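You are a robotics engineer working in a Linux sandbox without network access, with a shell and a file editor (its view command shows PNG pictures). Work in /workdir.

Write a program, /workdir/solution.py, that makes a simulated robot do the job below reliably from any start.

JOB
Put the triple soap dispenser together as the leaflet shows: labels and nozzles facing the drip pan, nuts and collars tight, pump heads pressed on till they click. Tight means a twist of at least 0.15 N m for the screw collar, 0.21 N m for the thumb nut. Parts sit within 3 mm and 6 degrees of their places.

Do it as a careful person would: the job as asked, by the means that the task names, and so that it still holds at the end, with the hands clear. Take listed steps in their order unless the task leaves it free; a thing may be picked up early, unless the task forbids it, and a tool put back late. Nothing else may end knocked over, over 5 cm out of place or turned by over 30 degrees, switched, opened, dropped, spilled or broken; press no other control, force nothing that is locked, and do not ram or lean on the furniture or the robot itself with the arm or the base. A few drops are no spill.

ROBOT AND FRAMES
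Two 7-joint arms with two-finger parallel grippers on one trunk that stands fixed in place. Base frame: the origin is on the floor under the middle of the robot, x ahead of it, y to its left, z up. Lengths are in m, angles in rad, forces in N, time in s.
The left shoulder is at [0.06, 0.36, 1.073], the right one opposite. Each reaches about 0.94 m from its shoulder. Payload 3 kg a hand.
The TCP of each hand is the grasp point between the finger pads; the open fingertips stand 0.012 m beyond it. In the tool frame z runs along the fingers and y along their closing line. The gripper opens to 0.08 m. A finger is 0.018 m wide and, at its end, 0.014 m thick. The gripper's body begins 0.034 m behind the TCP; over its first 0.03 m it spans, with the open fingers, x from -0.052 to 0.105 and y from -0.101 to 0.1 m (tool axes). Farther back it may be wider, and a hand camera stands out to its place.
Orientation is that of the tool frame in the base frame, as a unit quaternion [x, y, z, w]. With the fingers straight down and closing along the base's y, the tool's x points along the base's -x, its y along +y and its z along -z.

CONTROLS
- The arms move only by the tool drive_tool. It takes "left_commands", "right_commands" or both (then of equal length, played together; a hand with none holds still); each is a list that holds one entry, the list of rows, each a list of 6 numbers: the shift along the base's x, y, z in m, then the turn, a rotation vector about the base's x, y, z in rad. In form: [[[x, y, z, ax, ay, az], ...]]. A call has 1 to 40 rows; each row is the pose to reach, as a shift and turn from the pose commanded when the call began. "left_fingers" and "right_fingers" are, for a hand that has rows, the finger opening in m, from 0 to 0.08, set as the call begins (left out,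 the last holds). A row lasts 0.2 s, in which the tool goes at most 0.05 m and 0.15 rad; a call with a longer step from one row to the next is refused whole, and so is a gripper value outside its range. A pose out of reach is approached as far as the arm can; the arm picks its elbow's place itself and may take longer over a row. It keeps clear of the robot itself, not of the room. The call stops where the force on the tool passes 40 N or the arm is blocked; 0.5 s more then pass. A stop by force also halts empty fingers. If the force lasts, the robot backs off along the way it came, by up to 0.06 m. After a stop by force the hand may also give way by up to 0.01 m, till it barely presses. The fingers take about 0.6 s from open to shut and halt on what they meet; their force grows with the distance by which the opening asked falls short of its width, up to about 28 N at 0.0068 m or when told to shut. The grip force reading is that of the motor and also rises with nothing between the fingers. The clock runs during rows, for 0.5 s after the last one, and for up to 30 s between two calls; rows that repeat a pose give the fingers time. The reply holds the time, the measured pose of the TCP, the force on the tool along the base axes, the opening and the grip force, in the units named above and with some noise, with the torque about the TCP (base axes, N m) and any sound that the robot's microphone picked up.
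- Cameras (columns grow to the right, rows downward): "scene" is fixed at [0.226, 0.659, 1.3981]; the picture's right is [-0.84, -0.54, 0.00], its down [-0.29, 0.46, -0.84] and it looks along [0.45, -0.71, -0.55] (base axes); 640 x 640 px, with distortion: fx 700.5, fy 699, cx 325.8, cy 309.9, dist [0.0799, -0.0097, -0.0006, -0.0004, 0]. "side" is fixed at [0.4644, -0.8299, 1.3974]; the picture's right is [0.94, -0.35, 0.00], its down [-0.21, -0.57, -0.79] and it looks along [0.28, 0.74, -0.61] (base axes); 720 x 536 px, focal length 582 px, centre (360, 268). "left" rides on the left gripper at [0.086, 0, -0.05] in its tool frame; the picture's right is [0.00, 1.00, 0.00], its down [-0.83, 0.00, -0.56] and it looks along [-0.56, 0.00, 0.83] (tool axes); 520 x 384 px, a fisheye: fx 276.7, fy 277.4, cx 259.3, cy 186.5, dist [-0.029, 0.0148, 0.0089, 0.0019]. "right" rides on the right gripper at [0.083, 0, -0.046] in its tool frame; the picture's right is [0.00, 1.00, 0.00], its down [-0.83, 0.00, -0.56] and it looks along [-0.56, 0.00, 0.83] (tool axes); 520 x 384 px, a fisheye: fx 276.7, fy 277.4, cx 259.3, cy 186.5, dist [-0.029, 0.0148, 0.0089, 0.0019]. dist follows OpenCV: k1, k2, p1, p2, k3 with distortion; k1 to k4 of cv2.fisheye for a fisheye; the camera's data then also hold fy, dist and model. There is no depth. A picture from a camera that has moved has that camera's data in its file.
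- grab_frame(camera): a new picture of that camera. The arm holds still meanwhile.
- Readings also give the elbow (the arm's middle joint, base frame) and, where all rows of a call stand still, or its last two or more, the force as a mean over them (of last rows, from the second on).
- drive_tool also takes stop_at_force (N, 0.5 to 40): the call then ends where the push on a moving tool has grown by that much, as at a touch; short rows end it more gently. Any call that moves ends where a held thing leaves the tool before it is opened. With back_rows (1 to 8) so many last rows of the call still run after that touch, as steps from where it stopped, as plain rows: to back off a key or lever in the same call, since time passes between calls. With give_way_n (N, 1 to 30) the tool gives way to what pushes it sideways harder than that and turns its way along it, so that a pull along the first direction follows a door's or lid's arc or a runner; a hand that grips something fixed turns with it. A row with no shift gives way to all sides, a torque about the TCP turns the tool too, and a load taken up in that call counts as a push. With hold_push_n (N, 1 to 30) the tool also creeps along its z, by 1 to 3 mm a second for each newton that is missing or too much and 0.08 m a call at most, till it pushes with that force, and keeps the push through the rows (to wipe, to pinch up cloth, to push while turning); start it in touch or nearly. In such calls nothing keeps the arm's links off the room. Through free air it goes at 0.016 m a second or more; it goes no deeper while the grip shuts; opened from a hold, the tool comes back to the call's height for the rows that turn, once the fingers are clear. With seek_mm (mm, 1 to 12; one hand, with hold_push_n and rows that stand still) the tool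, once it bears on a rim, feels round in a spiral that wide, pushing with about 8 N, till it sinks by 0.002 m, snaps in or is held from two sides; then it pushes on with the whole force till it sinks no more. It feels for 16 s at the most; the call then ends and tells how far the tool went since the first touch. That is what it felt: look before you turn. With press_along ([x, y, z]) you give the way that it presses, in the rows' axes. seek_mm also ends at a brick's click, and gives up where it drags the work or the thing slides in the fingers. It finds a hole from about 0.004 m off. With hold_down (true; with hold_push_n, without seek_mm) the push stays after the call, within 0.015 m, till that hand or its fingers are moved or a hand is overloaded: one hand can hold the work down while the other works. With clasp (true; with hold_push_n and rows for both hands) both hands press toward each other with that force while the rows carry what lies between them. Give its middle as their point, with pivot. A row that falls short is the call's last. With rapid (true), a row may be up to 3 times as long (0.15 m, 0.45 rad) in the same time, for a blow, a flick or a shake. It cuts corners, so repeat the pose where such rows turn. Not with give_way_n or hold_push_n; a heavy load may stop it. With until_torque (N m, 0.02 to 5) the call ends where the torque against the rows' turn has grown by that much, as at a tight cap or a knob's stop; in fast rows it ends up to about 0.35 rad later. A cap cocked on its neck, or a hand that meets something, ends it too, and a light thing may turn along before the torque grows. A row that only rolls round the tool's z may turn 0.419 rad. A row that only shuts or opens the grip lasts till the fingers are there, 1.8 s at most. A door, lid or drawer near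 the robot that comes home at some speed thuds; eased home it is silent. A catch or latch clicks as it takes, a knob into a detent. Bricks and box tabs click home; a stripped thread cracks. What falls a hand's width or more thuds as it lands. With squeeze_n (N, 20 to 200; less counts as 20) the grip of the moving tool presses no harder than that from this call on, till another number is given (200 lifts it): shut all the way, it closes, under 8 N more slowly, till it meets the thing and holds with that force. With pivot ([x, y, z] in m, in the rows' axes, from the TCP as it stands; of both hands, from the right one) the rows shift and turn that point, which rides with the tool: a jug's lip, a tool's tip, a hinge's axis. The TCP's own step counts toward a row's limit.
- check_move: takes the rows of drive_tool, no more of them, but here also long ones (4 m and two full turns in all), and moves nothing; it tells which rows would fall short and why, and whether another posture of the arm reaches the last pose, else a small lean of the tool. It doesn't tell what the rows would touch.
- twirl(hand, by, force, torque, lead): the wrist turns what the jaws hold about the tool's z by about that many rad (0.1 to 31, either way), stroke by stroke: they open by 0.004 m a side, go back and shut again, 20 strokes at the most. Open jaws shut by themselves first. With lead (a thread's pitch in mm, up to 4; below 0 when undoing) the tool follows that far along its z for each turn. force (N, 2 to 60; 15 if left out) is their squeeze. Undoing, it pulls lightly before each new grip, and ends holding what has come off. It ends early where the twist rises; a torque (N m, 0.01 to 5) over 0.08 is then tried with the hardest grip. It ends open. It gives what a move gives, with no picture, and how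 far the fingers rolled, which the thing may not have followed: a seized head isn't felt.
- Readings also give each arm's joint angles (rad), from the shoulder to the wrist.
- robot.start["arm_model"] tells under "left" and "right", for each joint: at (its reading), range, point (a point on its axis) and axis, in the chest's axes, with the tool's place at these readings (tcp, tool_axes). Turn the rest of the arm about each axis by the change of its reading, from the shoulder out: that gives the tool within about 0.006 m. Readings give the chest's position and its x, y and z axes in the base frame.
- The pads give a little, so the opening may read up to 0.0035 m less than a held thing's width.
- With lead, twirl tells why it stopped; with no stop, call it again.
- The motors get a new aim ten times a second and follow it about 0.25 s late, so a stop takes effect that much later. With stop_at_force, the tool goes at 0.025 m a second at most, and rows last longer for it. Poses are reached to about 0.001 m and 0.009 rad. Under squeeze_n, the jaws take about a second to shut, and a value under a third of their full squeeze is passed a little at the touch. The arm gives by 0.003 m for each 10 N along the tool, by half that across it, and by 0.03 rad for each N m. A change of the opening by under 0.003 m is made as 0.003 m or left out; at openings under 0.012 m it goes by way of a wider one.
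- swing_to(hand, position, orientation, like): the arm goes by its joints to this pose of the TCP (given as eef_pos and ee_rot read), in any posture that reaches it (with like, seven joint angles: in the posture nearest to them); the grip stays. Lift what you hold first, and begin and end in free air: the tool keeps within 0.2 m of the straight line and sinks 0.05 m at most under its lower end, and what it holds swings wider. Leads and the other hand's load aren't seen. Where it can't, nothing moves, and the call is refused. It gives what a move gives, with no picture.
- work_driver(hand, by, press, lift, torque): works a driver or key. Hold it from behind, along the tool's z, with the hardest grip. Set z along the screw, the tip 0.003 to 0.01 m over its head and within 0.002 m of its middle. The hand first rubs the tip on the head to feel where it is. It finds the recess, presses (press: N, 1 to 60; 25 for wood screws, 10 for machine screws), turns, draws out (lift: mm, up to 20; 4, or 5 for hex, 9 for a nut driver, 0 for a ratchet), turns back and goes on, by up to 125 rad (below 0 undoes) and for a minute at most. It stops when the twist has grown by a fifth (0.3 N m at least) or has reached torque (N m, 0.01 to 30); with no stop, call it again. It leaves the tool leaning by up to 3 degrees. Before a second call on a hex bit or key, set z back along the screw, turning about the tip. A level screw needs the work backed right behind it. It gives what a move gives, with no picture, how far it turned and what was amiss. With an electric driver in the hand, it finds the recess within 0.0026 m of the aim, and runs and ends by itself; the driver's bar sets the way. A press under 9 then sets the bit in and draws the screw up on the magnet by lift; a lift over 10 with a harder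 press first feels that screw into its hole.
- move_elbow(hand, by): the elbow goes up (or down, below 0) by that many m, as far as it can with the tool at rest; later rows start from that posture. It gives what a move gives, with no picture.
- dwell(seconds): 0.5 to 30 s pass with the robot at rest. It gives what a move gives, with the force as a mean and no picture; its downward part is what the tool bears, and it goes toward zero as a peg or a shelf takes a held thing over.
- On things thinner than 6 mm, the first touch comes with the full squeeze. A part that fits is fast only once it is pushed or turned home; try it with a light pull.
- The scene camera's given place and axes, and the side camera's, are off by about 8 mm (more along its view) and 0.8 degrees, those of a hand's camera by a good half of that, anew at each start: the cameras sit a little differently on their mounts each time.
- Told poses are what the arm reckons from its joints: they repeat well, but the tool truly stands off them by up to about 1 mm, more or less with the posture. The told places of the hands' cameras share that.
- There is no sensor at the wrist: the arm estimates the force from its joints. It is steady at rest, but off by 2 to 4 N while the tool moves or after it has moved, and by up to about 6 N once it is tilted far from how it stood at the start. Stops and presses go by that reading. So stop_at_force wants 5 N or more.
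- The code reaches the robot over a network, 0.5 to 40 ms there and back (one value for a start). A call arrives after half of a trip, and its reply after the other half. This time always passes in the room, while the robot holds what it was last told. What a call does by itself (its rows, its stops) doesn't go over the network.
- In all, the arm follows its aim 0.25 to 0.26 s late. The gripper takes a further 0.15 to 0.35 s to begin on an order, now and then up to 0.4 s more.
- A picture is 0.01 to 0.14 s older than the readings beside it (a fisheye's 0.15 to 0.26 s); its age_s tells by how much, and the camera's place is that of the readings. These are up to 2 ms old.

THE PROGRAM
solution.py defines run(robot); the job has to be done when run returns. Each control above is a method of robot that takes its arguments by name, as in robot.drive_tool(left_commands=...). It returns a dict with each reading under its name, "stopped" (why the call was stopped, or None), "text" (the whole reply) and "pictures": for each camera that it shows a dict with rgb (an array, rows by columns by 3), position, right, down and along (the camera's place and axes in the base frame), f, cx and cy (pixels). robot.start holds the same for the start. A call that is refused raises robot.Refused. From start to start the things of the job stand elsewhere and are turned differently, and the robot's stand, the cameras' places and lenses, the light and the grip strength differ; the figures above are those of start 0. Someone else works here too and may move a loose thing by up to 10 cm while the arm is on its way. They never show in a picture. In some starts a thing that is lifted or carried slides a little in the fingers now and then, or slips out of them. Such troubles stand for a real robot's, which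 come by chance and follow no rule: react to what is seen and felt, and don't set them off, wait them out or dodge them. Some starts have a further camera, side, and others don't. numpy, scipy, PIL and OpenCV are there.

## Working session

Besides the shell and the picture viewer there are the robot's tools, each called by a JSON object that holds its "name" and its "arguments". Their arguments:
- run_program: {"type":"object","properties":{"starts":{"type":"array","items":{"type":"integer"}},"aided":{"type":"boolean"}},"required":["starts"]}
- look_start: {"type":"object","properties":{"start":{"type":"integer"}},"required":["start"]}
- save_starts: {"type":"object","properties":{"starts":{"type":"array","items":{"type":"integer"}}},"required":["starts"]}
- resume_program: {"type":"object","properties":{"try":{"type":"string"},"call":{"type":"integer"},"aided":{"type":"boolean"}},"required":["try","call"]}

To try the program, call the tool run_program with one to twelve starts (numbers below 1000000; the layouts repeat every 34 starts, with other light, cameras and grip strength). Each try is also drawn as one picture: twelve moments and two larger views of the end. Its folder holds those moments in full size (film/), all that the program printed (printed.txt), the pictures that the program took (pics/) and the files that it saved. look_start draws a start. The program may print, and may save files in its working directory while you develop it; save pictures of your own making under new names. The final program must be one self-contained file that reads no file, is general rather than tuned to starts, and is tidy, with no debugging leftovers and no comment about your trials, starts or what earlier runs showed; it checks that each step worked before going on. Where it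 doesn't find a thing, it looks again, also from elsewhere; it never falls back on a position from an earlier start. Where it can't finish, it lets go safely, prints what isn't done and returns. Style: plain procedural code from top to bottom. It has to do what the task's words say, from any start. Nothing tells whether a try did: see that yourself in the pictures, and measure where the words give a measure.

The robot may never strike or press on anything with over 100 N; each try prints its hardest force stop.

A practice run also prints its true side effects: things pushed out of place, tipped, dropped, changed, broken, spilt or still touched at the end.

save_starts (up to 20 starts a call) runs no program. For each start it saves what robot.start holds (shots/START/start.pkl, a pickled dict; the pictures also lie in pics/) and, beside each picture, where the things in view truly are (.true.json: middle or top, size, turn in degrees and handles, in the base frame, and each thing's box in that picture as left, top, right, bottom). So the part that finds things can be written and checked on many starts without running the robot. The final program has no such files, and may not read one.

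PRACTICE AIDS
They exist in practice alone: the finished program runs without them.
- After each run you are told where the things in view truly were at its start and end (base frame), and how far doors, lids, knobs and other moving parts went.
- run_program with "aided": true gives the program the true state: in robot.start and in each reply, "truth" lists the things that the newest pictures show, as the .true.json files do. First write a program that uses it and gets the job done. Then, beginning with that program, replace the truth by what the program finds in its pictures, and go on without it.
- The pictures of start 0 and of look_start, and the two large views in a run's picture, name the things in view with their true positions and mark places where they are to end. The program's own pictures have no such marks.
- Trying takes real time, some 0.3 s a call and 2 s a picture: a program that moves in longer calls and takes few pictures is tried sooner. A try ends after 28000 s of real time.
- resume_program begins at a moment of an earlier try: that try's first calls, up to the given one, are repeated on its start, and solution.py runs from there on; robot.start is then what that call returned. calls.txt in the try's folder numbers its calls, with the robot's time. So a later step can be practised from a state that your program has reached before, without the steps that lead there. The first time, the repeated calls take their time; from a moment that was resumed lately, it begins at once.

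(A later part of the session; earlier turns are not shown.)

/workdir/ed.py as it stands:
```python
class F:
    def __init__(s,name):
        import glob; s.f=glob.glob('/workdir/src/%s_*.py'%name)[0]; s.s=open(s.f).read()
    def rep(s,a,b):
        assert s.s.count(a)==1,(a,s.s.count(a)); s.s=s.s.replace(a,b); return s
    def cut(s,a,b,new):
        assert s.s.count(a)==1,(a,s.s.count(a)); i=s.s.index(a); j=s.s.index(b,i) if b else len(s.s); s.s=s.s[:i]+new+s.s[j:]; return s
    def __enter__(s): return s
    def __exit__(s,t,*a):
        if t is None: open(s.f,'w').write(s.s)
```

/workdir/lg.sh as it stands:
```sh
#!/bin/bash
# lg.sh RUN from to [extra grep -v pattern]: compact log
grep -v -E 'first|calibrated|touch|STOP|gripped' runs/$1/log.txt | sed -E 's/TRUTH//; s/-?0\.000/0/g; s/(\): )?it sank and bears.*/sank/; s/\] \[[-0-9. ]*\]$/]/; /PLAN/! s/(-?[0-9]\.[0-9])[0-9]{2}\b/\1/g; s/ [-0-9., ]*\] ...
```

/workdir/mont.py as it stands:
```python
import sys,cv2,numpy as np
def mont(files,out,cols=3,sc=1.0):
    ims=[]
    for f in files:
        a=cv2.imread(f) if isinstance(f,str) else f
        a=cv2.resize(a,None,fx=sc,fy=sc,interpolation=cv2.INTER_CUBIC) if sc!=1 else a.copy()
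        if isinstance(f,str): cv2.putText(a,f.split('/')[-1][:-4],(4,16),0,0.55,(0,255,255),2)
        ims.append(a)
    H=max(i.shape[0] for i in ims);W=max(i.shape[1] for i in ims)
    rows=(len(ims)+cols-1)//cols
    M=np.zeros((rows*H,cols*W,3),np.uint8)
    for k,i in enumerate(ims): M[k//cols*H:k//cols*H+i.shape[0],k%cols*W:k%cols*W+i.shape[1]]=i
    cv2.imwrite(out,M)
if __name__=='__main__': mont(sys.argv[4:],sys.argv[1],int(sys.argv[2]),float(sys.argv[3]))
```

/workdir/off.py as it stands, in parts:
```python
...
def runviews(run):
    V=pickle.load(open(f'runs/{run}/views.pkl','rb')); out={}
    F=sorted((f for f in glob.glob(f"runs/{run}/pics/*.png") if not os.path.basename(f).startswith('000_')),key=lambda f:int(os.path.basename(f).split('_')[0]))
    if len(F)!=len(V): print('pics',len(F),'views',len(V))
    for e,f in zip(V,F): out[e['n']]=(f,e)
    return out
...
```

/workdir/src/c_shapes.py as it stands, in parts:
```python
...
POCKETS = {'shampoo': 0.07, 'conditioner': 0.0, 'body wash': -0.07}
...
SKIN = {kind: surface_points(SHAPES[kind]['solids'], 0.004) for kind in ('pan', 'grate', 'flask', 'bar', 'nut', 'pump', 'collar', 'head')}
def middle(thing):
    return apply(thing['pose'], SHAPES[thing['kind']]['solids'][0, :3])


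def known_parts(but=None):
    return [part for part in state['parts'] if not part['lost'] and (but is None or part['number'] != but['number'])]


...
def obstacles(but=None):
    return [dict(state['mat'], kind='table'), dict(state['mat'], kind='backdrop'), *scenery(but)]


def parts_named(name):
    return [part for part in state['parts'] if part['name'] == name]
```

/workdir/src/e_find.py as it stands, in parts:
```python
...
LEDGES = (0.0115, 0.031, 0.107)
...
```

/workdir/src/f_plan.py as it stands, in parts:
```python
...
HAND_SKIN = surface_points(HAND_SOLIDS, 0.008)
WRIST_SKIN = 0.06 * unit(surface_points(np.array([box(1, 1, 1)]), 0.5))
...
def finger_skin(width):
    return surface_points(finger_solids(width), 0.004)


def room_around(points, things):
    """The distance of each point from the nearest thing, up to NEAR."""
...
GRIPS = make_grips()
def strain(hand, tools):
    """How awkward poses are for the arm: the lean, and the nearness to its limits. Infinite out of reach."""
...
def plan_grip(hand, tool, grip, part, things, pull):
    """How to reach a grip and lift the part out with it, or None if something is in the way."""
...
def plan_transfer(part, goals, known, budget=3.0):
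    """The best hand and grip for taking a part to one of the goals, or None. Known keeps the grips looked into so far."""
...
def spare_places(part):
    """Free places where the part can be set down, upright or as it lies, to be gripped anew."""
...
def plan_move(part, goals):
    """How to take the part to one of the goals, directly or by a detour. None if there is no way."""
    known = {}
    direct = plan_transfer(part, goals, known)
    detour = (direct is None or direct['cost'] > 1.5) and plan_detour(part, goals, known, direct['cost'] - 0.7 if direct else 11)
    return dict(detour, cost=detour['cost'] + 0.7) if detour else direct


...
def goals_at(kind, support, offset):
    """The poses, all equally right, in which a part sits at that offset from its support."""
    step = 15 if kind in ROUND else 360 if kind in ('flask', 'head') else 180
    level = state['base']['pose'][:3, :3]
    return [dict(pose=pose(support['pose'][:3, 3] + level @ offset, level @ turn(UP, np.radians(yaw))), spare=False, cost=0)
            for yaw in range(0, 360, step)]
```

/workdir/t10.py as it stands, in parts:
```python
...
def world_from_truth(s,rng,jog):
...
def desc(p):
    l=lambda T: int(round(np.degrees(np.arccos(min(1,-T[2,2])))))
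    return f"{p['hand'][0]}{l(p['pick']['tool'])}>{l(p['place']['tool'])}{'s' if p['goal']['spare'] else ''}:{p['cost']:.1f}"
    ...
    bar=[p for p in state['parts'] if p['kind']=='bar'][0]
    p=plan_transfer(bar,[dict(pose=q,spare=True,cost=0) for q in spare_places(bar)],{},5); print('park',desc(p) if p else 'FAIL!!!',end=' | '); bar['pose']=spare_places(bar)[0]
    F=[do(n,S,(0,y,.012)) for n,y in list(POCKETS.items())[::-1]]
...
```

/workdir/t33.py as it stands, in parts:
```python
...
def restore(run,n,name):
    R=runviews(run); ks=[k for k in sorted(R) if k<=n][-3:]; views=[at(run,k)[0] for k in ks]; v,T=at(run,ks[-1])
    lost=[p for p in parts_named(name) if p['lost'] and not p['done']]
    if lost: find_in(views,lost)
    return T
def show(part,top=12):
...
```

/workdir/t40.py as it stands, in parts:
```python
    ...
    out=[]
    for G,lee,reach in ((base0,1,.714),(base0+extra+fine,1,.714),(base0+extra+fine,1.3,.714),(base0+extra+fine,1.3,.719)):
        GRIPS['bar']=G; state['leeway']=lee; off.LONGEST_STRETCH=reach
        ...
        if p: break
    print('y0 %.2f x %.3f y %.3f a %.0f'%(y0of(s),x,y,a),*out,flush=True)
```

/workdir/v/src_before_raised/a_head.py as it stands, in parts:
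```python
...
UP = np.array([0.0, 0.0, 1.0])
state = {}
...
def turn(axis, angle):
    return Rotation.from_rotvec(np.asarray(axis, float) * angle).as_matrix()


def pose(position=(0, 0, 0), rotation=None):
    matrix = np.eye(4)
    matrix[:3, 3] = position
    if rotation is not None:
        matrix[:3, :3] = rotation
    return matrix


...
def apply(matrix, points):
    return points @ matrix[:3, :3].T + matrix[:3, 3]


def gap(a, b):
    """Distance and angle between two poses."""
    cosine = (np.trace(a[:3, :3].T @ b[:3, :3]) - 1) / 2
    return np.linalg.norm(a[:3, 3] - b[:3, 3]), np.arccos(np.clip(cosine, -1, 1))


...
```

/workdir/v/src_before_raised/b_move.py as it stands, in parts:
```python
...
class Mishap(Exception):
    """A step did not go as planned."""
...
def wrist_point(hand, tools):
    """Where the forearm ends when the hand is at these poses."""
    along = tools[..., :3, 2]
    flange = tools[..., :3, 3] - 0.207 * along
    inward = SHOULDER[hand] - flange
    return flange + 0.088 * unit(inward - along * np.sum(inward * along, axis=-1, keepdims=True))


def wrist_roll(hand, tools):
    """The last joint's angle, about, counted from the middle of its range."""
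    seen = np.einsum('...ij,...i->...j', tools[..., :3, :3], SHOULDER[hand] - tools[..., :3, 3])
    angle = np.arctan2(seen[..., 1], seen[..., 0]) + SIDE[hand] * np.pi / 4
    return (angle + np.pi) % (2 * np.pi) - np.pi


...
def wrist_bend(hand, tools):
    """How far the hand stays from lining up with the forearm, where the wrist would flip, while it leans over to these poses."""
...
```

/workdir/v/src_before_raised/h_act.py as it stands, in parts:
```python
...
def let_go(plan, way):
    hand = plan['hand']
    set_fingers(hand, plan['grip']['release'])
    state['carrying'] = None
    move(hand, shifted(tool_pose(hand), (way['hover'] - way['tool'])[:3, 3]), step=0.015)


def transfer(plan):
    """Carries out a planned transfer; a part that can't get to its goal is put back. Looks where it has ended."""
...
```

```bash
cd /workdir; cat > p7.py <<'E'
from ed import F
with F('f') as f:
    f.rep("(0, 180), (0, 12, -12, -18, -23, -26), cost,","(0, 180), (0, 6, -6, 12, -12, 18, -18, -23, -26, -30), cost,")
    f.rep('''    if kind == 'bar':
        return [mat @ pose((-0.163, -0.099, 0.01), turn(UP, np.radians(yaw))) for yaw in (-7, 173)]
''','')
    f.rep('''def plan_detour(''','''def plan_parking(bar):
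    """How to take the bar from behind the base, if possible onto the supports that the grate has left. None if there is no way."""
    supports = [state['mat']['pose'] @ pose((-0.163, -0.099, 0.01), turn(UP, np.radians(yaw))) for yaw in (-7, 173)]
    supports = [place for place in supports if room_around(apply(place, SKIN['bar']), known_parts(bar)).min() > 0.002]
    known = {}
    plans = (plan_transfer(bar, [dict(pose=place, spare=True, cost=gap(place, bar['pose'])[0]) for place in places], known, 6)
             for places in (supports, spare_places(bar)) if places)
    return next(filter(None, plans), None)


def plan_detour(''')
with F('h') as f:
    f.rep('''        for part in parts:
            part['lost'] = True
        state['leeway'] = min(1.3, state['leeway'] + 0.1)
        raise Mishap('there is no way to move the ' + name)
    transfer(plan)
    state['leeway'] = 1.0
''','''        raise no_way(parts)
    transfer(plan)
''')
    f.rep('''def sits_at(''','''def no_way(parts):
    """The mishap of finding no grip, after which the parts are looked at again and closer fits are allowed."""
    for part in parts:
        part['lost'] = True
    state['leeway'] = min(1.3, state['leeway'] + 0.1)
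    return Mishap('there is no way to move the ' + parts[0]['name'])


def sits_at(''')
    f.rep('''    plan = plan_transfer(bar, [dict(pose=place, spare=True, cost=0) for place in spare_places(bar)], {}, 5)
    if plan is None:
        raise Mishap('there is no way to move the bar')
''','''    plan = plan_parking(bar)
    if plan is None:
        raise no_way([bar])
''')
    f.rep('''    let_go(plan, way)
    part.update(pose=place, doubted''','''    let_go(plan, way)
    state['leeway'] = 1.0
    part.update(pose=place, doubted''')
E
python p7.py; python - <<'E'
s=open('/workdir/t10.py').read()
s=s.replace("p=plan_transfer(bar,[dict(pose=q,spare=True,cost=0) for q in spare_places(bar)],{},5); print('park',desc(p) if p else 'FAIL!!!',end=' | '); bar['pose']=spare_places(bar)[0]","p=plan_parking(bar); print('park',desc(p) if p else 'FAIL!!!',end=' | '); bar['pose']=p['goal']['pose']")
open('/workdir/t10.py','w').write(s)
s=open('/workdir/t40.py').read()
a=s.index("    for G,lee"); b=s.index("    print('y0")
s=s[:a]+'''    for lee in (1,1.3):
        state['leeway']=lee; p=plan_parking(bar)
        out.append(desc(p)+'@%.3f'%p['grip']['tool'][1,3]+str(apply(np.linalg.inv(S['pose']),middle(dict(bar,pose=p['goal']['pose']))).round(2)) if p else '-')
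        if p:
            if p['goal']['pose'][2,3]<.755:
                bar['pose']=p['goal']['pose']; state['leeway']=1
                for f,y in zip([p for p in state['parts'] if p['kind']=='flask'],POCKETS.values()): f.update(pose=S['pose']@pose((0,y,.012)),mounted=True,done=True)
                q=plan_move(bar,goals_at('bar',S,np.array((0,0,.104)))); out.append(desc(q) if q else 'NO ONWARD')
            break
'''+s[b:]
open('/workdir/t40.py','w').write(s)
E
(python t40.py 1 > /tmp/a1 &  python t40.py 2 > /tmp/a2; wait); cat /tmp/a1 /tmp/a2 | sort | grep -v 's:[0-9.]*@-\?0.035\[-0.16 -0.1 '
```

```text
y0 -0.05 x 0.096 y -0.025 a 4 - l26>26s:4.1@0.115[-0.16 -0.1   0.01]
y0 -0.10 x 0.080 y -0.023 a -5 - -
y0 -0.10 x 0.086 y -0.024 a -6 - -
y0 -0.10 x 0.104 y -0.020 a 2 - -
y0 0.00 x 0.085 y -0.029 a -7 - -
```

```bash
cd /workdir; cat > p8.py <<'E'
from ed import F
with F('f') as f:
    f.cut("def plan_parking(bar):","def plan_detour(",'''def plan_parking(bar):
    """How to take the bar from behind the base, if possible onto the supports that the grate has left. None if there is no way."""
    choices = [[state['mat']['pose'] @ pose((-0.163, y, 0.01), turn(UP, np.radians(yaw))) for yaw in yaws]
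               for y, yaws in ((-0.099, (-7, 173)), (-0.064, (0, 180)))] + [spare_places(bar)]
    known = {}
    for places in choices:
        goals = [dict(pose=place, spare=True, cost=0) for place in places if room_around(apply(place, SKIN['bar']), known_parts(bar)).min() > 0.002]
        plan = goals and plan_transfer(bar, goals, known, 5.5)
        if plan:
            return plan
    return None


''')
E
python p8.py; sed -i "s/if p\['goal'\]\['pose'\]\[2,3\]<.755:/if abs(p['goal']['pose'][1,3]-S['pose'][1,3]+.099)>.002:/" t40.py; (python t40.py 1 > /tmp/a1 &  python t40.py 2 > /tmp/a2; wait); cat /tmp/a1 /tmp/a2 | sort | grep -v 's:[0-9.]*@-\?0.035\[-0.16 -0.1 '
```

```text
y0 -0.05 x 0.096 y -0.025 a 4 - l26>26s:3.8@0.115[-0.16 -0.1   0.01]
y0 -0.10 x 0.080 y -0.023 a -5 - -
y0 -0.10 x 0.086 y -0.024 a -6 - -
y0 -0.10 x 0.104 y -0.020 a 2 - -
y0 0.00 x 0.085 y -0.029 a -7 - -
```

```bash
cd /workdir; cat > t41.py <<'E'
from t10 import *
rng=np.random.default_rng(0)
for s,x,y,a in ((0,.08,-.023,-5),):
    world_from_truth(s,rng,0); S=state['base']; bar=parts_named('bar')[0]
    parts_named('pan')[0].update(pose=S['pose']@pose((-.062,0,.012)),mounted=True); parts_named('grate')[0].update(pose=S['pose']@pose((-.062,0,.016)),mounted=True)
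    bar['pose']=S['pose']@pose((x,y,.012),turn(UP,np.radians(a))); things=obstacles(bar); print(len(spare_places(bar)))
    for g in GRIPS['bar']:
        t=bar['pose']@g['tool']
        if strain('right',t)<9 and plan_grip('right',t,g,bar,things,.008):
            for yy,yaw in ((-.099,-7),(-.099,173),(-.064,0),(-.064,180),(-.064,173),(-.064,-7)):
                pl=S['pose']@pose((-.163,yy,.01),turn(UP,np.radians(yaw))); u=pl@g['tool']
                body=np.vstack([apply(u, HAND_SKIN), wrist_point('right', u) + WRIST_SKIN])
                print(g['tool'][:3,3],yy,yaw,u[:3,2].round(2),'strain %.2f bend %.2f roll %.2f'%(strain('right',u),wrist_bend('right',u),wrist_roll('right',u)),'fing %.1f body %.1f'%(1000*room_around(apply(u,finger_skin(round(g['release'],3))),things).min(),1000*room_around(body,things).min()),bool(plan_grip('right',u,dict(g,open=g['release']),bar,things,.008)))
E
python t41.py | cut -c1-150
```

```text
10
[0.    0.035 0.008] -0.099 -7 [ 0.31 -0.04 -0.95] strain inf bend 0.14 roll 1.78 fing 3.8 body 20.0 True
[0.    0.035 0.008] -0.099 173 [-0.31  0.04 -0.95] strain 0.31 bend 0.52 roll -1.10 fing -3.5 body -4.6 False
[0.    0.035 0.008] -0.064 0 [ 0.31 -0.   -0.95] strain inf bend 0.13 roll 1.85 fing -1.8 body 20.0 False
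[0.    0.035 0.008] -0.064 180 [-0.31  0.   -0.95] strain 0.31 bend 0.55 roll -1.04 fing -2.5 body 5.0 False
[0.    0.035 0.008] -0.064 173 [-0.31  0.04 -0.95] strain 0.31 bend 0.54 roll -1.15 fing -2.9 body -1.4 False
[0.    0.035 0.008] -0.064 -7 [ 0.31 -0.04 -0.95] strain inf bend 0.17 roll 1.71 fing -2.4 body 20.0 False
[0.    0.035 0.008] -0.099 -7 [ 0.39 -0.05 -0.92] strain inf bend 0.12 roll 1.73 fing 3.4 body 20.0 True
[0.    0.035 0.008] -0.099 173 [-0.39  0.05 -0.92] strain 0.40 bend 0.56 roll -1.09 fing -3.4 body -4.8 False
[0.    0.035 0.008] -0.064 0 [ 0.39 -0.   -0.92] strain inf bend 0.11 roll 1.81 fing -1.8 body 20.0 False
[0.    0.035 0.008] -0.064 180 [-0.39  0.   -0.92] strain 0.40 bend 0.58 roll -1.04 fing -2.5 body 5.0 False
[0.    0.035 0.008] -0.064 173 [-0.39  0.05 -0.92] strain 0.40 bend 0.57 roll -1.15 fing -2.8 body -2.6 False
[0.    0.035 0.008] -0.064 -7 [ 0.39 -0.05 -0.92] strain inf bend 0.15 roll 1.66 fing -2.4 body 20.0 False
```

```bash
cd /workdir; sed -i 's/(-0.064, (0, 180))/(-0.033, (0, 180))/' src/f_plan.py;  (python t40.py 1 > /tmp/a1 &  python t40.py 2 > /tmp/a2; wait); cat /tmp/a1 /tmp/a2 | sort | grep -v 's:[0-9.]*@-\?0.035\[-0.16 -0.1 '
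cat > t42.py <<'E'
from t10 import *
from t33 import restore
for run,n,name in (('54',980,'head'),('55',967,'head'),('59',1144,'head'),('46',1414,'head'),('56',532,'pump'),('63',692,'pump'),('46',1162,'head'),('56',1675,'head'))[int(sys.argv[1])::2]:
    restore('028_start'+run,n,name); state['leeway']=1.0; state['setbacks']=[]; print('\n',run,n,end=' ')
    P=[p for p in parts_named(name) if not p['done'] and not p['lost'] and not p['mounted'] and p['fallen']]
    for p in P:
        for lee in (1,1.3):
            state['leeway']=lee; t0=time.time()
            q=plan_move(p,goals_at(name,state['base'],np.array((0,0,.128 if name=='pump' else .152))))
            if q: break
        print(apply(np.linalg.inv(state['mat']['pose']),middle(p)).round(3),round(p['pose'][2,2],2),lee,(desc(q),q['grip']['width']) if q else 'NO','%.0fs'%(time.time()-t0),end=' | ',flush=True)
E
(python t42.py 0 > /tmp/a1 &  python t42.py 1 > /tmp/a2; wait); cat /tmp/a1 /tmp/a2
```

```text
y0 -0.05 x 0.096 y -0.025 a 4 - l26>26s:3.8@0.115[-0.16 -0.1   0.01]
y0 -0.10 x 0.080 y -0.070 a -5 r18>18s:1.6@0.035[-0.16 -0.03  0.01] r0>0:0.7
y0 -0.10 x 0.086 y -0.070 a -6 r23>23s:1.9@0.035[-0.16 -0.03  0.01] r0>0:0.7
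y0 -0.10 x 0.104 y -0.070 a 2 r30>30s:2.4@0.035[-0.16 -0.03  0.01] r0>0:0.7
y0 0.00 x 0.085 y -0.029 a -7 - -

 54 980 [-0.117 -0.29   0.01 ] 0.97 1 ('r13>13s:8.8', 0.0628) 91s | found head 0.1907180425774776 
found head 0.40555683346515464 

 59 1144 [ 0.046 -0.285  0.011] 0.98 1.3 NO 8s | found pump 0.4472053959040574 

 56 532 [-0.052 -0.133  0.023] 0.19 1.3 NO 1s | found head 0.32470767337215717 

 46 1162 [-0.082 -0.114  0.024] 0.06 1.3 NO 8s | found head 0.35370146146027004 

 55 967 [-0.113 -0.208  0.011] 0.12 1.3 NO 6s | [-0.028 -0.29   0.011] 0.98 1 ('r3>3s:2.1', 0.0628) 27s | found head 0.3699485117722684 
found head 0.4092005250017044 

 46 1414 [-0.033 -0.2    0.011] 0.05 1.3 NO 7s | [ 0.146  0.164 -0.   ] 0.03 1.3 NO 6s | [-0.082 -0.114  0.023] 0.07 1.3 NO 7s | found pump 0.3945065383245118 

 63 692 [-0.069 -0.07   0.038] 0.17 1 ('l15>15s:4.1', 0.003) 5s | found head 0.49201916229424264 

 56 1675 [-0.041 -0.214  0.115] 0.11 1 ('r27>57:2.4', 0.0628) 5s | 
```

```bash
cd /workdir; cat > t43.py <<'E'
from t10 import *
from t33 import restore,show
for run,n,name in (('56',532,'pump'),('46',1162,'head'),('59',1144,'head')):
    restore('028_start'+run,n,name); state['leeway']=1.3; state['setbacks']=[]; print('\n',run,n)
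    P=[p for p in parts_named(name) if not p['done'] and not p['lost'] and not p['mounted'] and (p['fallen'] or run=='59')]
    for p in P: show(p,5)
E
python t43.py 2>&1 | cut -c1-130
```

```text
found pump 0.4472053959040574 

 56 532
[[-0.074   0.9212  0.3819 -0.0471]
 [-0.1753 -0.389   0.9044 -0.1213]
 [ 0.9817 -0.      0.1903  0.0253]] rise 0.01 [0.7645 0.0004 0.7492]
   0.623 left 0.003 [ 0.011 -0.018  0.002] 58 inf [ 0.81 -0.23 -0.53] roll -1.518 fing -1.707 body 0.949 
   0.525 right 0.003 [ 0.011 -0.018  0.002] 58 1.571 [ 0.81 -0.23 -0.53] roll 0.684 fing -1.707 body 0.949 
   0.641 left 0.003 [ 0.017 -0.012  0.002] 36 0.831 [ 0.59 -0.08 -0.8 ] roll 1.232 fing 2.968 body -2.987 
   0.531 right 0.003 [ 0.017 -0.012  0.002] 36 1.219 [ 0.59 -0.08 -0.8 ] roll -1.903 fing 2.968 body -2.987 
   0.641 left 0.003 [ 0.017 -0.012  0.002] 36 0.831 [ 0.59 -0.08 -0.8 ] roll -1.91 fing 2.968 body -2.987 
found head 0.32470767337215717 

 46 1162
[[ 0.0144 -0.0661  0.9977 -0.0898]
 [ 0.9819 -0.1877 -0.0266 -0.1137]
 [ 0.189   0.98    0.0622  0.0233]] rise 0.008 [0.7634 0.0005 0.7489]
   0.566 right 0.019 [0.    0.004 0.01 ] 11 0.2 [ 0.07  0.19 -0.98] roll 0.473 fing 1.817 body -2.789 
   0.715 left 0.019 [0.    0.004 0.01 ] 11 inf [ 0.07  0.19 -0.98] roll -0.09 fing 1.817 body -2.789 
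   0.566 right 0.019 [0.    0.004 0.01 ] 11 0.401 [ 0.07  0.19 -0.98] roll -2.669 fing 1.817 body -2.789 
   0.566 right 0.019 [0.    0.004 0.01 ] 11 0.2 [ 0.07  0.19 -0.98] roll 0.473 fing 1.83 body -2.789 
   0.715 left 0.019 [0.    0.004 0.01 ] 11 inf [ 0.07  0.19 -0.98] roll -0.09 fing 1.83 body -2.789 
found head 0.1907180425774776 
found head 0.40555683346515464 

 59 1144
[[ 0.9724 -0.1186 -0.2008  0.0472]
 [ 0.1108  0.9926 -0.0493 -0.2844]
 [ 0.2052  0.0257  0.9784  0.0028]] rise 0.026000000000000002 [ 0.7652 -0.0002  0.7492]
   0.635 right 0.008 [-0.04   0.     0.019] 1 0.026 [-0.01  0.03 -1.  ] roll -0.752 fing -1.213 body -0.73 
   0.635 right 0.008 [-0.04   0.     0.019] 1 0.143 [-0.01  0.03 -1.  ] roll 2.39 fing -1.213 body -0.73 
   0.58 right 0.023 [-0.006 -0.003  0.022] 56 inf [ 0.71  0.43 -0.56] roll -2.623 fing 2.719 body -1.104 
   0.58 right 0.023 [-0.006 -0.003  0.022] 56 inf [ 0.71  0.43 -0.56] roll -2.623 fing 2.701 body -1.104 
   0.647 right 0.008 [-0.025  0.     0.024] 1 0.026 [-0.01  0.03 -1.  ] roll -0.753 fing 8.38 body -1.174 
[[ 0.8555 -0.4863 -0.1781 -0.0103]
 [ 0.4725  0.8737 -0.1156 -0.286 ]
 [ 0.2118  0.0147  0.9772  0.0027]] rise 0.014 [ 0.7652 -0.0002  0.7492]
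   0.552 right 0.023 [-0.004 -0.002  0.024] 36 1.012 [ 0.38  0.44 -0.81] roll -2.656 fing 5.202 body 6.155 True
   0.547 right 0.023 [-0.005 -0.003  0.023] 46 1.19 [ 0.45  0.57 -0.69] roll -2.456 fing 4.849 body 7.783 True
   0.547 right 0.023 [-0.005 -0.003  0.023] 46 1.19 [ 0.45  0.57 -0.69] roll -2.456 fing 2.729 body 7.783 True
   0.552 right 0.023 [-0.004 -0.002  0.024] 36 1.012 [ 0.38  0.44 -0.81] roll -2.656 fing 2.44 body 6.155 True
   0.554 right 0.023 [-0.003 -0.001  0.021] 36 1.015 [ 0.38  0.44 -0.81] roll -2.656 fing 2.33 body 4.45 True
```

```bash
cd /workdir; (python t10.py 10 17 24 > /tmp/a1 2>&1 &  python t30.py 028_start35 028_start46 028_start59 026_start30 026_start13 028_start66 > /tmp/a2 2>&1; wait); cat /tmp/a1 /tmp/a2
```

```text
== 10 0.0
pan l0>0:0.1 | grat l12>12s:1.5 l0>0:0.4 | park r23>23s:2.1 | body l12>12:0.6 | cond l0>0:0.2 | sham l0>0s:4.3 r33>57s:2.6 l0>0:0.0 (5s)| bar r0>0:0.6 | nut r0>0:0.2 | nut r24>24:1.7 | pump r12>12:0.7 | pump r12>12:0.6 | pump r0>0:0.2 | coll l12>12:0.9 | coll l0>0:0.4 | coll l0>0:0.2 | head r0>0:0.6 (6s)| head r0>0:0.4 | head r12>12:0.8 | 
== 17 0.0
pan l0>0:0.1 | grat l12>12s:1.5 l0>0:0.4 | park r23>23s:2.1 | body l12>12:0.6 | cond l0>0:0.2 | sham l0>0s:4.1 l55>35s:2.5 l0>0:0.0 (5s)| bar r0>0:0.6 | nut r0>0:0.1 | nut r24>24:1.3 | pump r12>12:0.7 | pump r12>12:0.6 | pump r0>0:0.2 | coll l12>12:0.9 | coll l0>0:0.4 | coll l0>0:0.2 | head r0>0:0.9 | head r12>12:1.0 | head r0>0:1.3 | 
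== 24 -0.05
pan l0>0:0.0 | grat l12>12s:1.5 l0>0:0.4 | park r18>18s:1.6 | body l45>45:2.4 | cond l12>12:0.4 | sham l12>12:0.7 | bar r0>0:0.5 | nut r0>0:0.2 | nut r12>12:1.1 | pump r12>12:0.6 | pump r0>0:0.2 | pump r0>0:0.2 | coll l24>24:1.4 | coll l12>12:0.8 | coll l0>0:0.3 | head r0>0:0.7 (25s)| head r18>18s:2.1 r0>0:0.1 (38s)| head r18>18s:2.3 r0>0:0.1 (15s)| 028_start35 sha0.44 con0.45 bod0.36 pan0.47 gra0.48 hea0.48 hea0.46 hea0.39
028_start46 sha0.47 con0.45 bod0.34 pan0.47 gra0.47 hea0.49 hea0.48 hea0.39
028_start59 sha0.45 con0.42 bod0.41 pan0.50 gra0.47 hea0.47 hea0.44 hea0.41
026_start30 sha0.39 con0.48 bod0.38 pan0.47 gra0.46 hea0.49 hea0.49 hea0.46
026_start13 con0.47 pan0.43 gra0.47 hea0.48 hea0.45 hea0.42
028_start66 sha0.37 con0.46 bod0.38 pan0.47 gra0.47 hea0.48 hea0.47 hea0.41
```

```bash
cd /workdir; grep -n -B8 -A6 'force' runs/028_start59/log.txt | grep -v 'confirm' | cut -c1-190 | tail -30; ./lg.sh 028_start59 1144 1340 | grep -v found
```

```text
285-1094 t2177 press True 6.38
286-1111 t2199 base 0.83 [-0.022 -0.066 -0.007] -0.03258 [0.766 -0.000 0.749]
288-1111 t2199 home head True 0.32
289-1111 t2199 PLAN head right 2.94 seat [0.091 0.771 -0.630 0.720 -0.305 0.771] [0.062 0.704 -0.707 0.745 -0.014 0.925] 0.0628
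292-1125 t2231 gripped head 0 0.0628 18.10 [-2.1 -2.5 1.9]
293:1126 t2231 STOP drive_tool stopped in row 1 (right hand): the force on the tool passed its limit at 40 N (the readings are from after the stop); the commanded pose is now the measured on
294-1126 t2232 MISHAP the fingers did not close on the head
295-1144 t2254 found head 0.19 TRUTH(err [-3.1 7.8 3.8] tilt 5/13 dyaw -25)
296-1144 t2254 found head 0.41 TRUTH(err [0.455 0.152 0.414] tilt 12/13 dyaw 0)
297-1144 t2254 MISHAP there is no way to move the head
298-1161 t2292 found head 0.50 TRUTH(err [0.191 0.197 0.385] tilt 12/13 dyaw -0)
299-1161 t2292 found head 0.46 TRUTH(err [0.714 0.360 0.260] tilt 12/13 dyaw 0)
1144 t2254 MISHAP there is no way to move the head
1161 t2292 PLAN head right 2.24 seat [0.386 0.437 -0.813 0.749 -0.292 0.775] [0.359 0.191 -0.914 0.761 -0.002 0.925] 0.0233
1179 t2336 held head 0.49 [0.2 -0.1 -1.0] [0.0 -0.2 -0.1] (err [-0.2 -0.3 0.7] tilt 0/1 dyaw 1) 0.0227
1181 t2339 lowered head 7.30 True [00 00]
1182 t2346 sought head [-2.0 0.2 0.9]
1200 t2371 base 0.60 [8.4 4.2 0.0] 1.21 [0.7 0.0 0.7]
1200 t2371 confirm head 0.13 0.80 0.03728 [-0.4 0.0 -0.3] (err [0.9 -0.5 11.4] tilt 1/50 dyaw -7)
1200 t2371 MISHAP the head is not where it was
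1257 t2459 MISHAP there is no way to move the head
1257 t2459 FAIL head there is no way to move the head
1257 t2459 MISHAP the head is nowhere to be seen
1333 t2617 MISHAP the head is nowhere to be seen
1333 t2617 FAIL head the head is nowhere to be seen
```

```bash
cd /workdir; sed -n 289,293p runs/028_start59/log.txt | cut -c1-200; sed -n 300,312p runs/028_start59/log.txt | cut -c1-200; grep -E '^ *(112[0-7]|117[0-9]|118[0-7])\b' runs/028_start59/calls.txt | cut -c1-220; cat > t44.py <<'E'
from off import *
run=sys.argv[1]; R=runviews(run); ns=[k for k in sorted(R) if int(sys.argv[2])<=k<=int(sys.argv[3])]; print(ns)
ims=[cv2.imread(R[k][0]) for k in ns][:8]; ims+=[0*ims[0]]*(-len(ims)%4)
cv2.imwrite('v/o.png',np.vstack([np.hstack(ims[i:i+4]) for i in range(0,len(ims),4)]))
E
python t44.py 028_start59 1115 1200
```

```text
1111 t2199 PLAN head right 2.94 seat [0.091 0.771 -0.630 0.720 -0.305 0.771] [0.062 0.704 -0.707 0.745 -0.014 0.925] 0.0628
1120 t2223 confirm head 0.75 0.75 0.54 [0.2 -1.4 -0.2] TRUTH(err [0.4 -1.5 0.5] tilt 1/0 dyaw -0)
1124 t2228 confirm head 0.68 0.93 0.33 [0.462 -0.165 -0.019] TRUTH(err [0.8 -1.7 0.4] tilt 2/0 dyaw -0)
1125 t2231 gripped head 0 0.0628 18.10 [-2.1 -2.5 1.9]
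1126 t2231 STOP drive_tool stopped in row 1 (right hand): the force on the tool passed its limit at 40 N (the readings are from after the stop); the commanded pose is now the measured one
1161 t2292 PLAN head right 2.24 seat [0.386 0.437 -0.813 0.749 -0.292 0.775] [0.359 0.191 -0.914 0.761 -0.002 0.925] 0.0233
1167 t2320 confirm head 0.70 0.85 0.54 [0.282 0.712 -0.011] TRUTH(err [0.522 0.915 0.014] tilt 14/13 dyaw -1)
1171 t2325 confirm head 0.39 0.95 0.25 [-0.204 0.106 0.123] TRUTH(err [0.282 1.079 0.166] tilt 13/13 dyaw -1)
1172 t2327 gripped head 0.0227 0.0233 24.20 [1.1 2.4 1.9]
1179 t2336 held head 0.49 [0.272 -0.161 -1.004] [0.005 -0.242 -0.149] TRUTH(err [-0.231 -0.384 0.745] tilt 0/1 dyaw 1) 0.0227
1181 t2339 lowered head 7.30 True [0.0000 0.0000]
1182 t2339 STOP drive_tool stopped in row 3 (right hand): it sank and bears again, or is held from two sides; the commanded pose is now the measured one
1182 t2346 sought head [-2.0 0.2 0.9]
1200 t2371 base 0.60 [8.4 4.2 0.0] 1.21 [0.773 0.004 0.749]
1200 t2371 confirm head 0.13 0.80 0.03728 [-0.478 0.086 -0.312] TRUTH(err [0.9 -0.5 11.4] tilt 1/50 dyaw -7)
1200 t2371 MISHAP the head is not where it was
1216 t2390 found head 0.20 TRUTH(err [-2.2 -2.1 3.7] tilt 9/50 dyaw -17)
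1216 t2390 found head 0.20 TRUTH(err [-2.2 -2.1 3.7] tilt 9/50 dyaw -17)
1120 2223.0 s grab_frame
1121 2224.0 s drive_tool
1122 2226.7 s drive_tool
1123 2227.7 s dwell
1124 2227.7 s grab_frame
1125 2230.9 s drive_tool
1126 2232.5 s drive_tool
1127 2233.8 s drive_tool
1170 2324.7 s dwell
1171 2324.7 s grab_frame
1172 2326.8 s drive_tool
1173 2327.9 s drive_tool
1174 2329.6 s drive_tool
1175 2332.1 s drive_tool
1176 2334.3 s drive_tool
1177 2335.1 s drive_tool
1178 2336.1 s dwell
1179 2336.1 s grab_frame
1180 2337.6 s drive_tool
1181 2338.9 s drive_tool
1182 2345.8 s drive_tool
1183 2347.7 s drive_tool
1184 2349.8 s drive_tool
1185 2351.4 s drive_tool
1186 2355.9 s drive_tool
1187 2356.6 s drive_tool
[1120, 1124, 1133, 1139, 1144, 1150, 1156, 1161, 1167, 1171, 1179, 1189, 1195, 1200]
```

```bash
cd /workdir && ls && wc -l src/* && cat mk.sh
```

```text
droptest.py
e.py
e1.py
ed.py
geo.py
lg.sh
lib0.py
mk.sh
mkres.py
mont.py
off.py
p1.py
p2.py
p3.py
p4.py
p5.py
p6.py
p7.py
p8.py
pall.sh
pics
res.py
runs
shots
solution.py
src
start0
stress.py
summ.py
t1.py
t10.py
t11.py
t12.py
t13.py
t14.py
t15.py
t16.py
t17.py
t18.py
t19.py
t2.py
t20.py
t21.py
t22.py
t23.py
t24.py
t25.py
t26.py
t27.py
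t28.py
t29.py
t3.py
t30.py
t31.py
t32.py
t33.py
t34.py
t35.py
t36.py
t37.py
t38.py
t39.py
t4.py
t40.py
t41.py
t42.py
t43.py
t44.py
t5.py
t6.py
t7.py
t8.py
t9.py
tune.py
v
x1.py
   65 src/a_head.py
  105 src/b_move.py
  178 src/c_shapes.py
  209 src/d_camera.py
  311 src/e_find.py
  303 src/f_plan.py
  266 src/g_look.py
  373 src/h_act.py
   51 src/z_main.py
   50 src/zz_dev.py
 1911 total
#!/bin/sh
cd /workdir
if [ "$1" = final ]; then cat src/[a-z]_*.py | grep -v '# DEV$' > solution.py
else cat src/[a-z]_*.py src/zz_dev.py $1 > solution.py; fi
python -c "import solution" && wc -l solution.py
```

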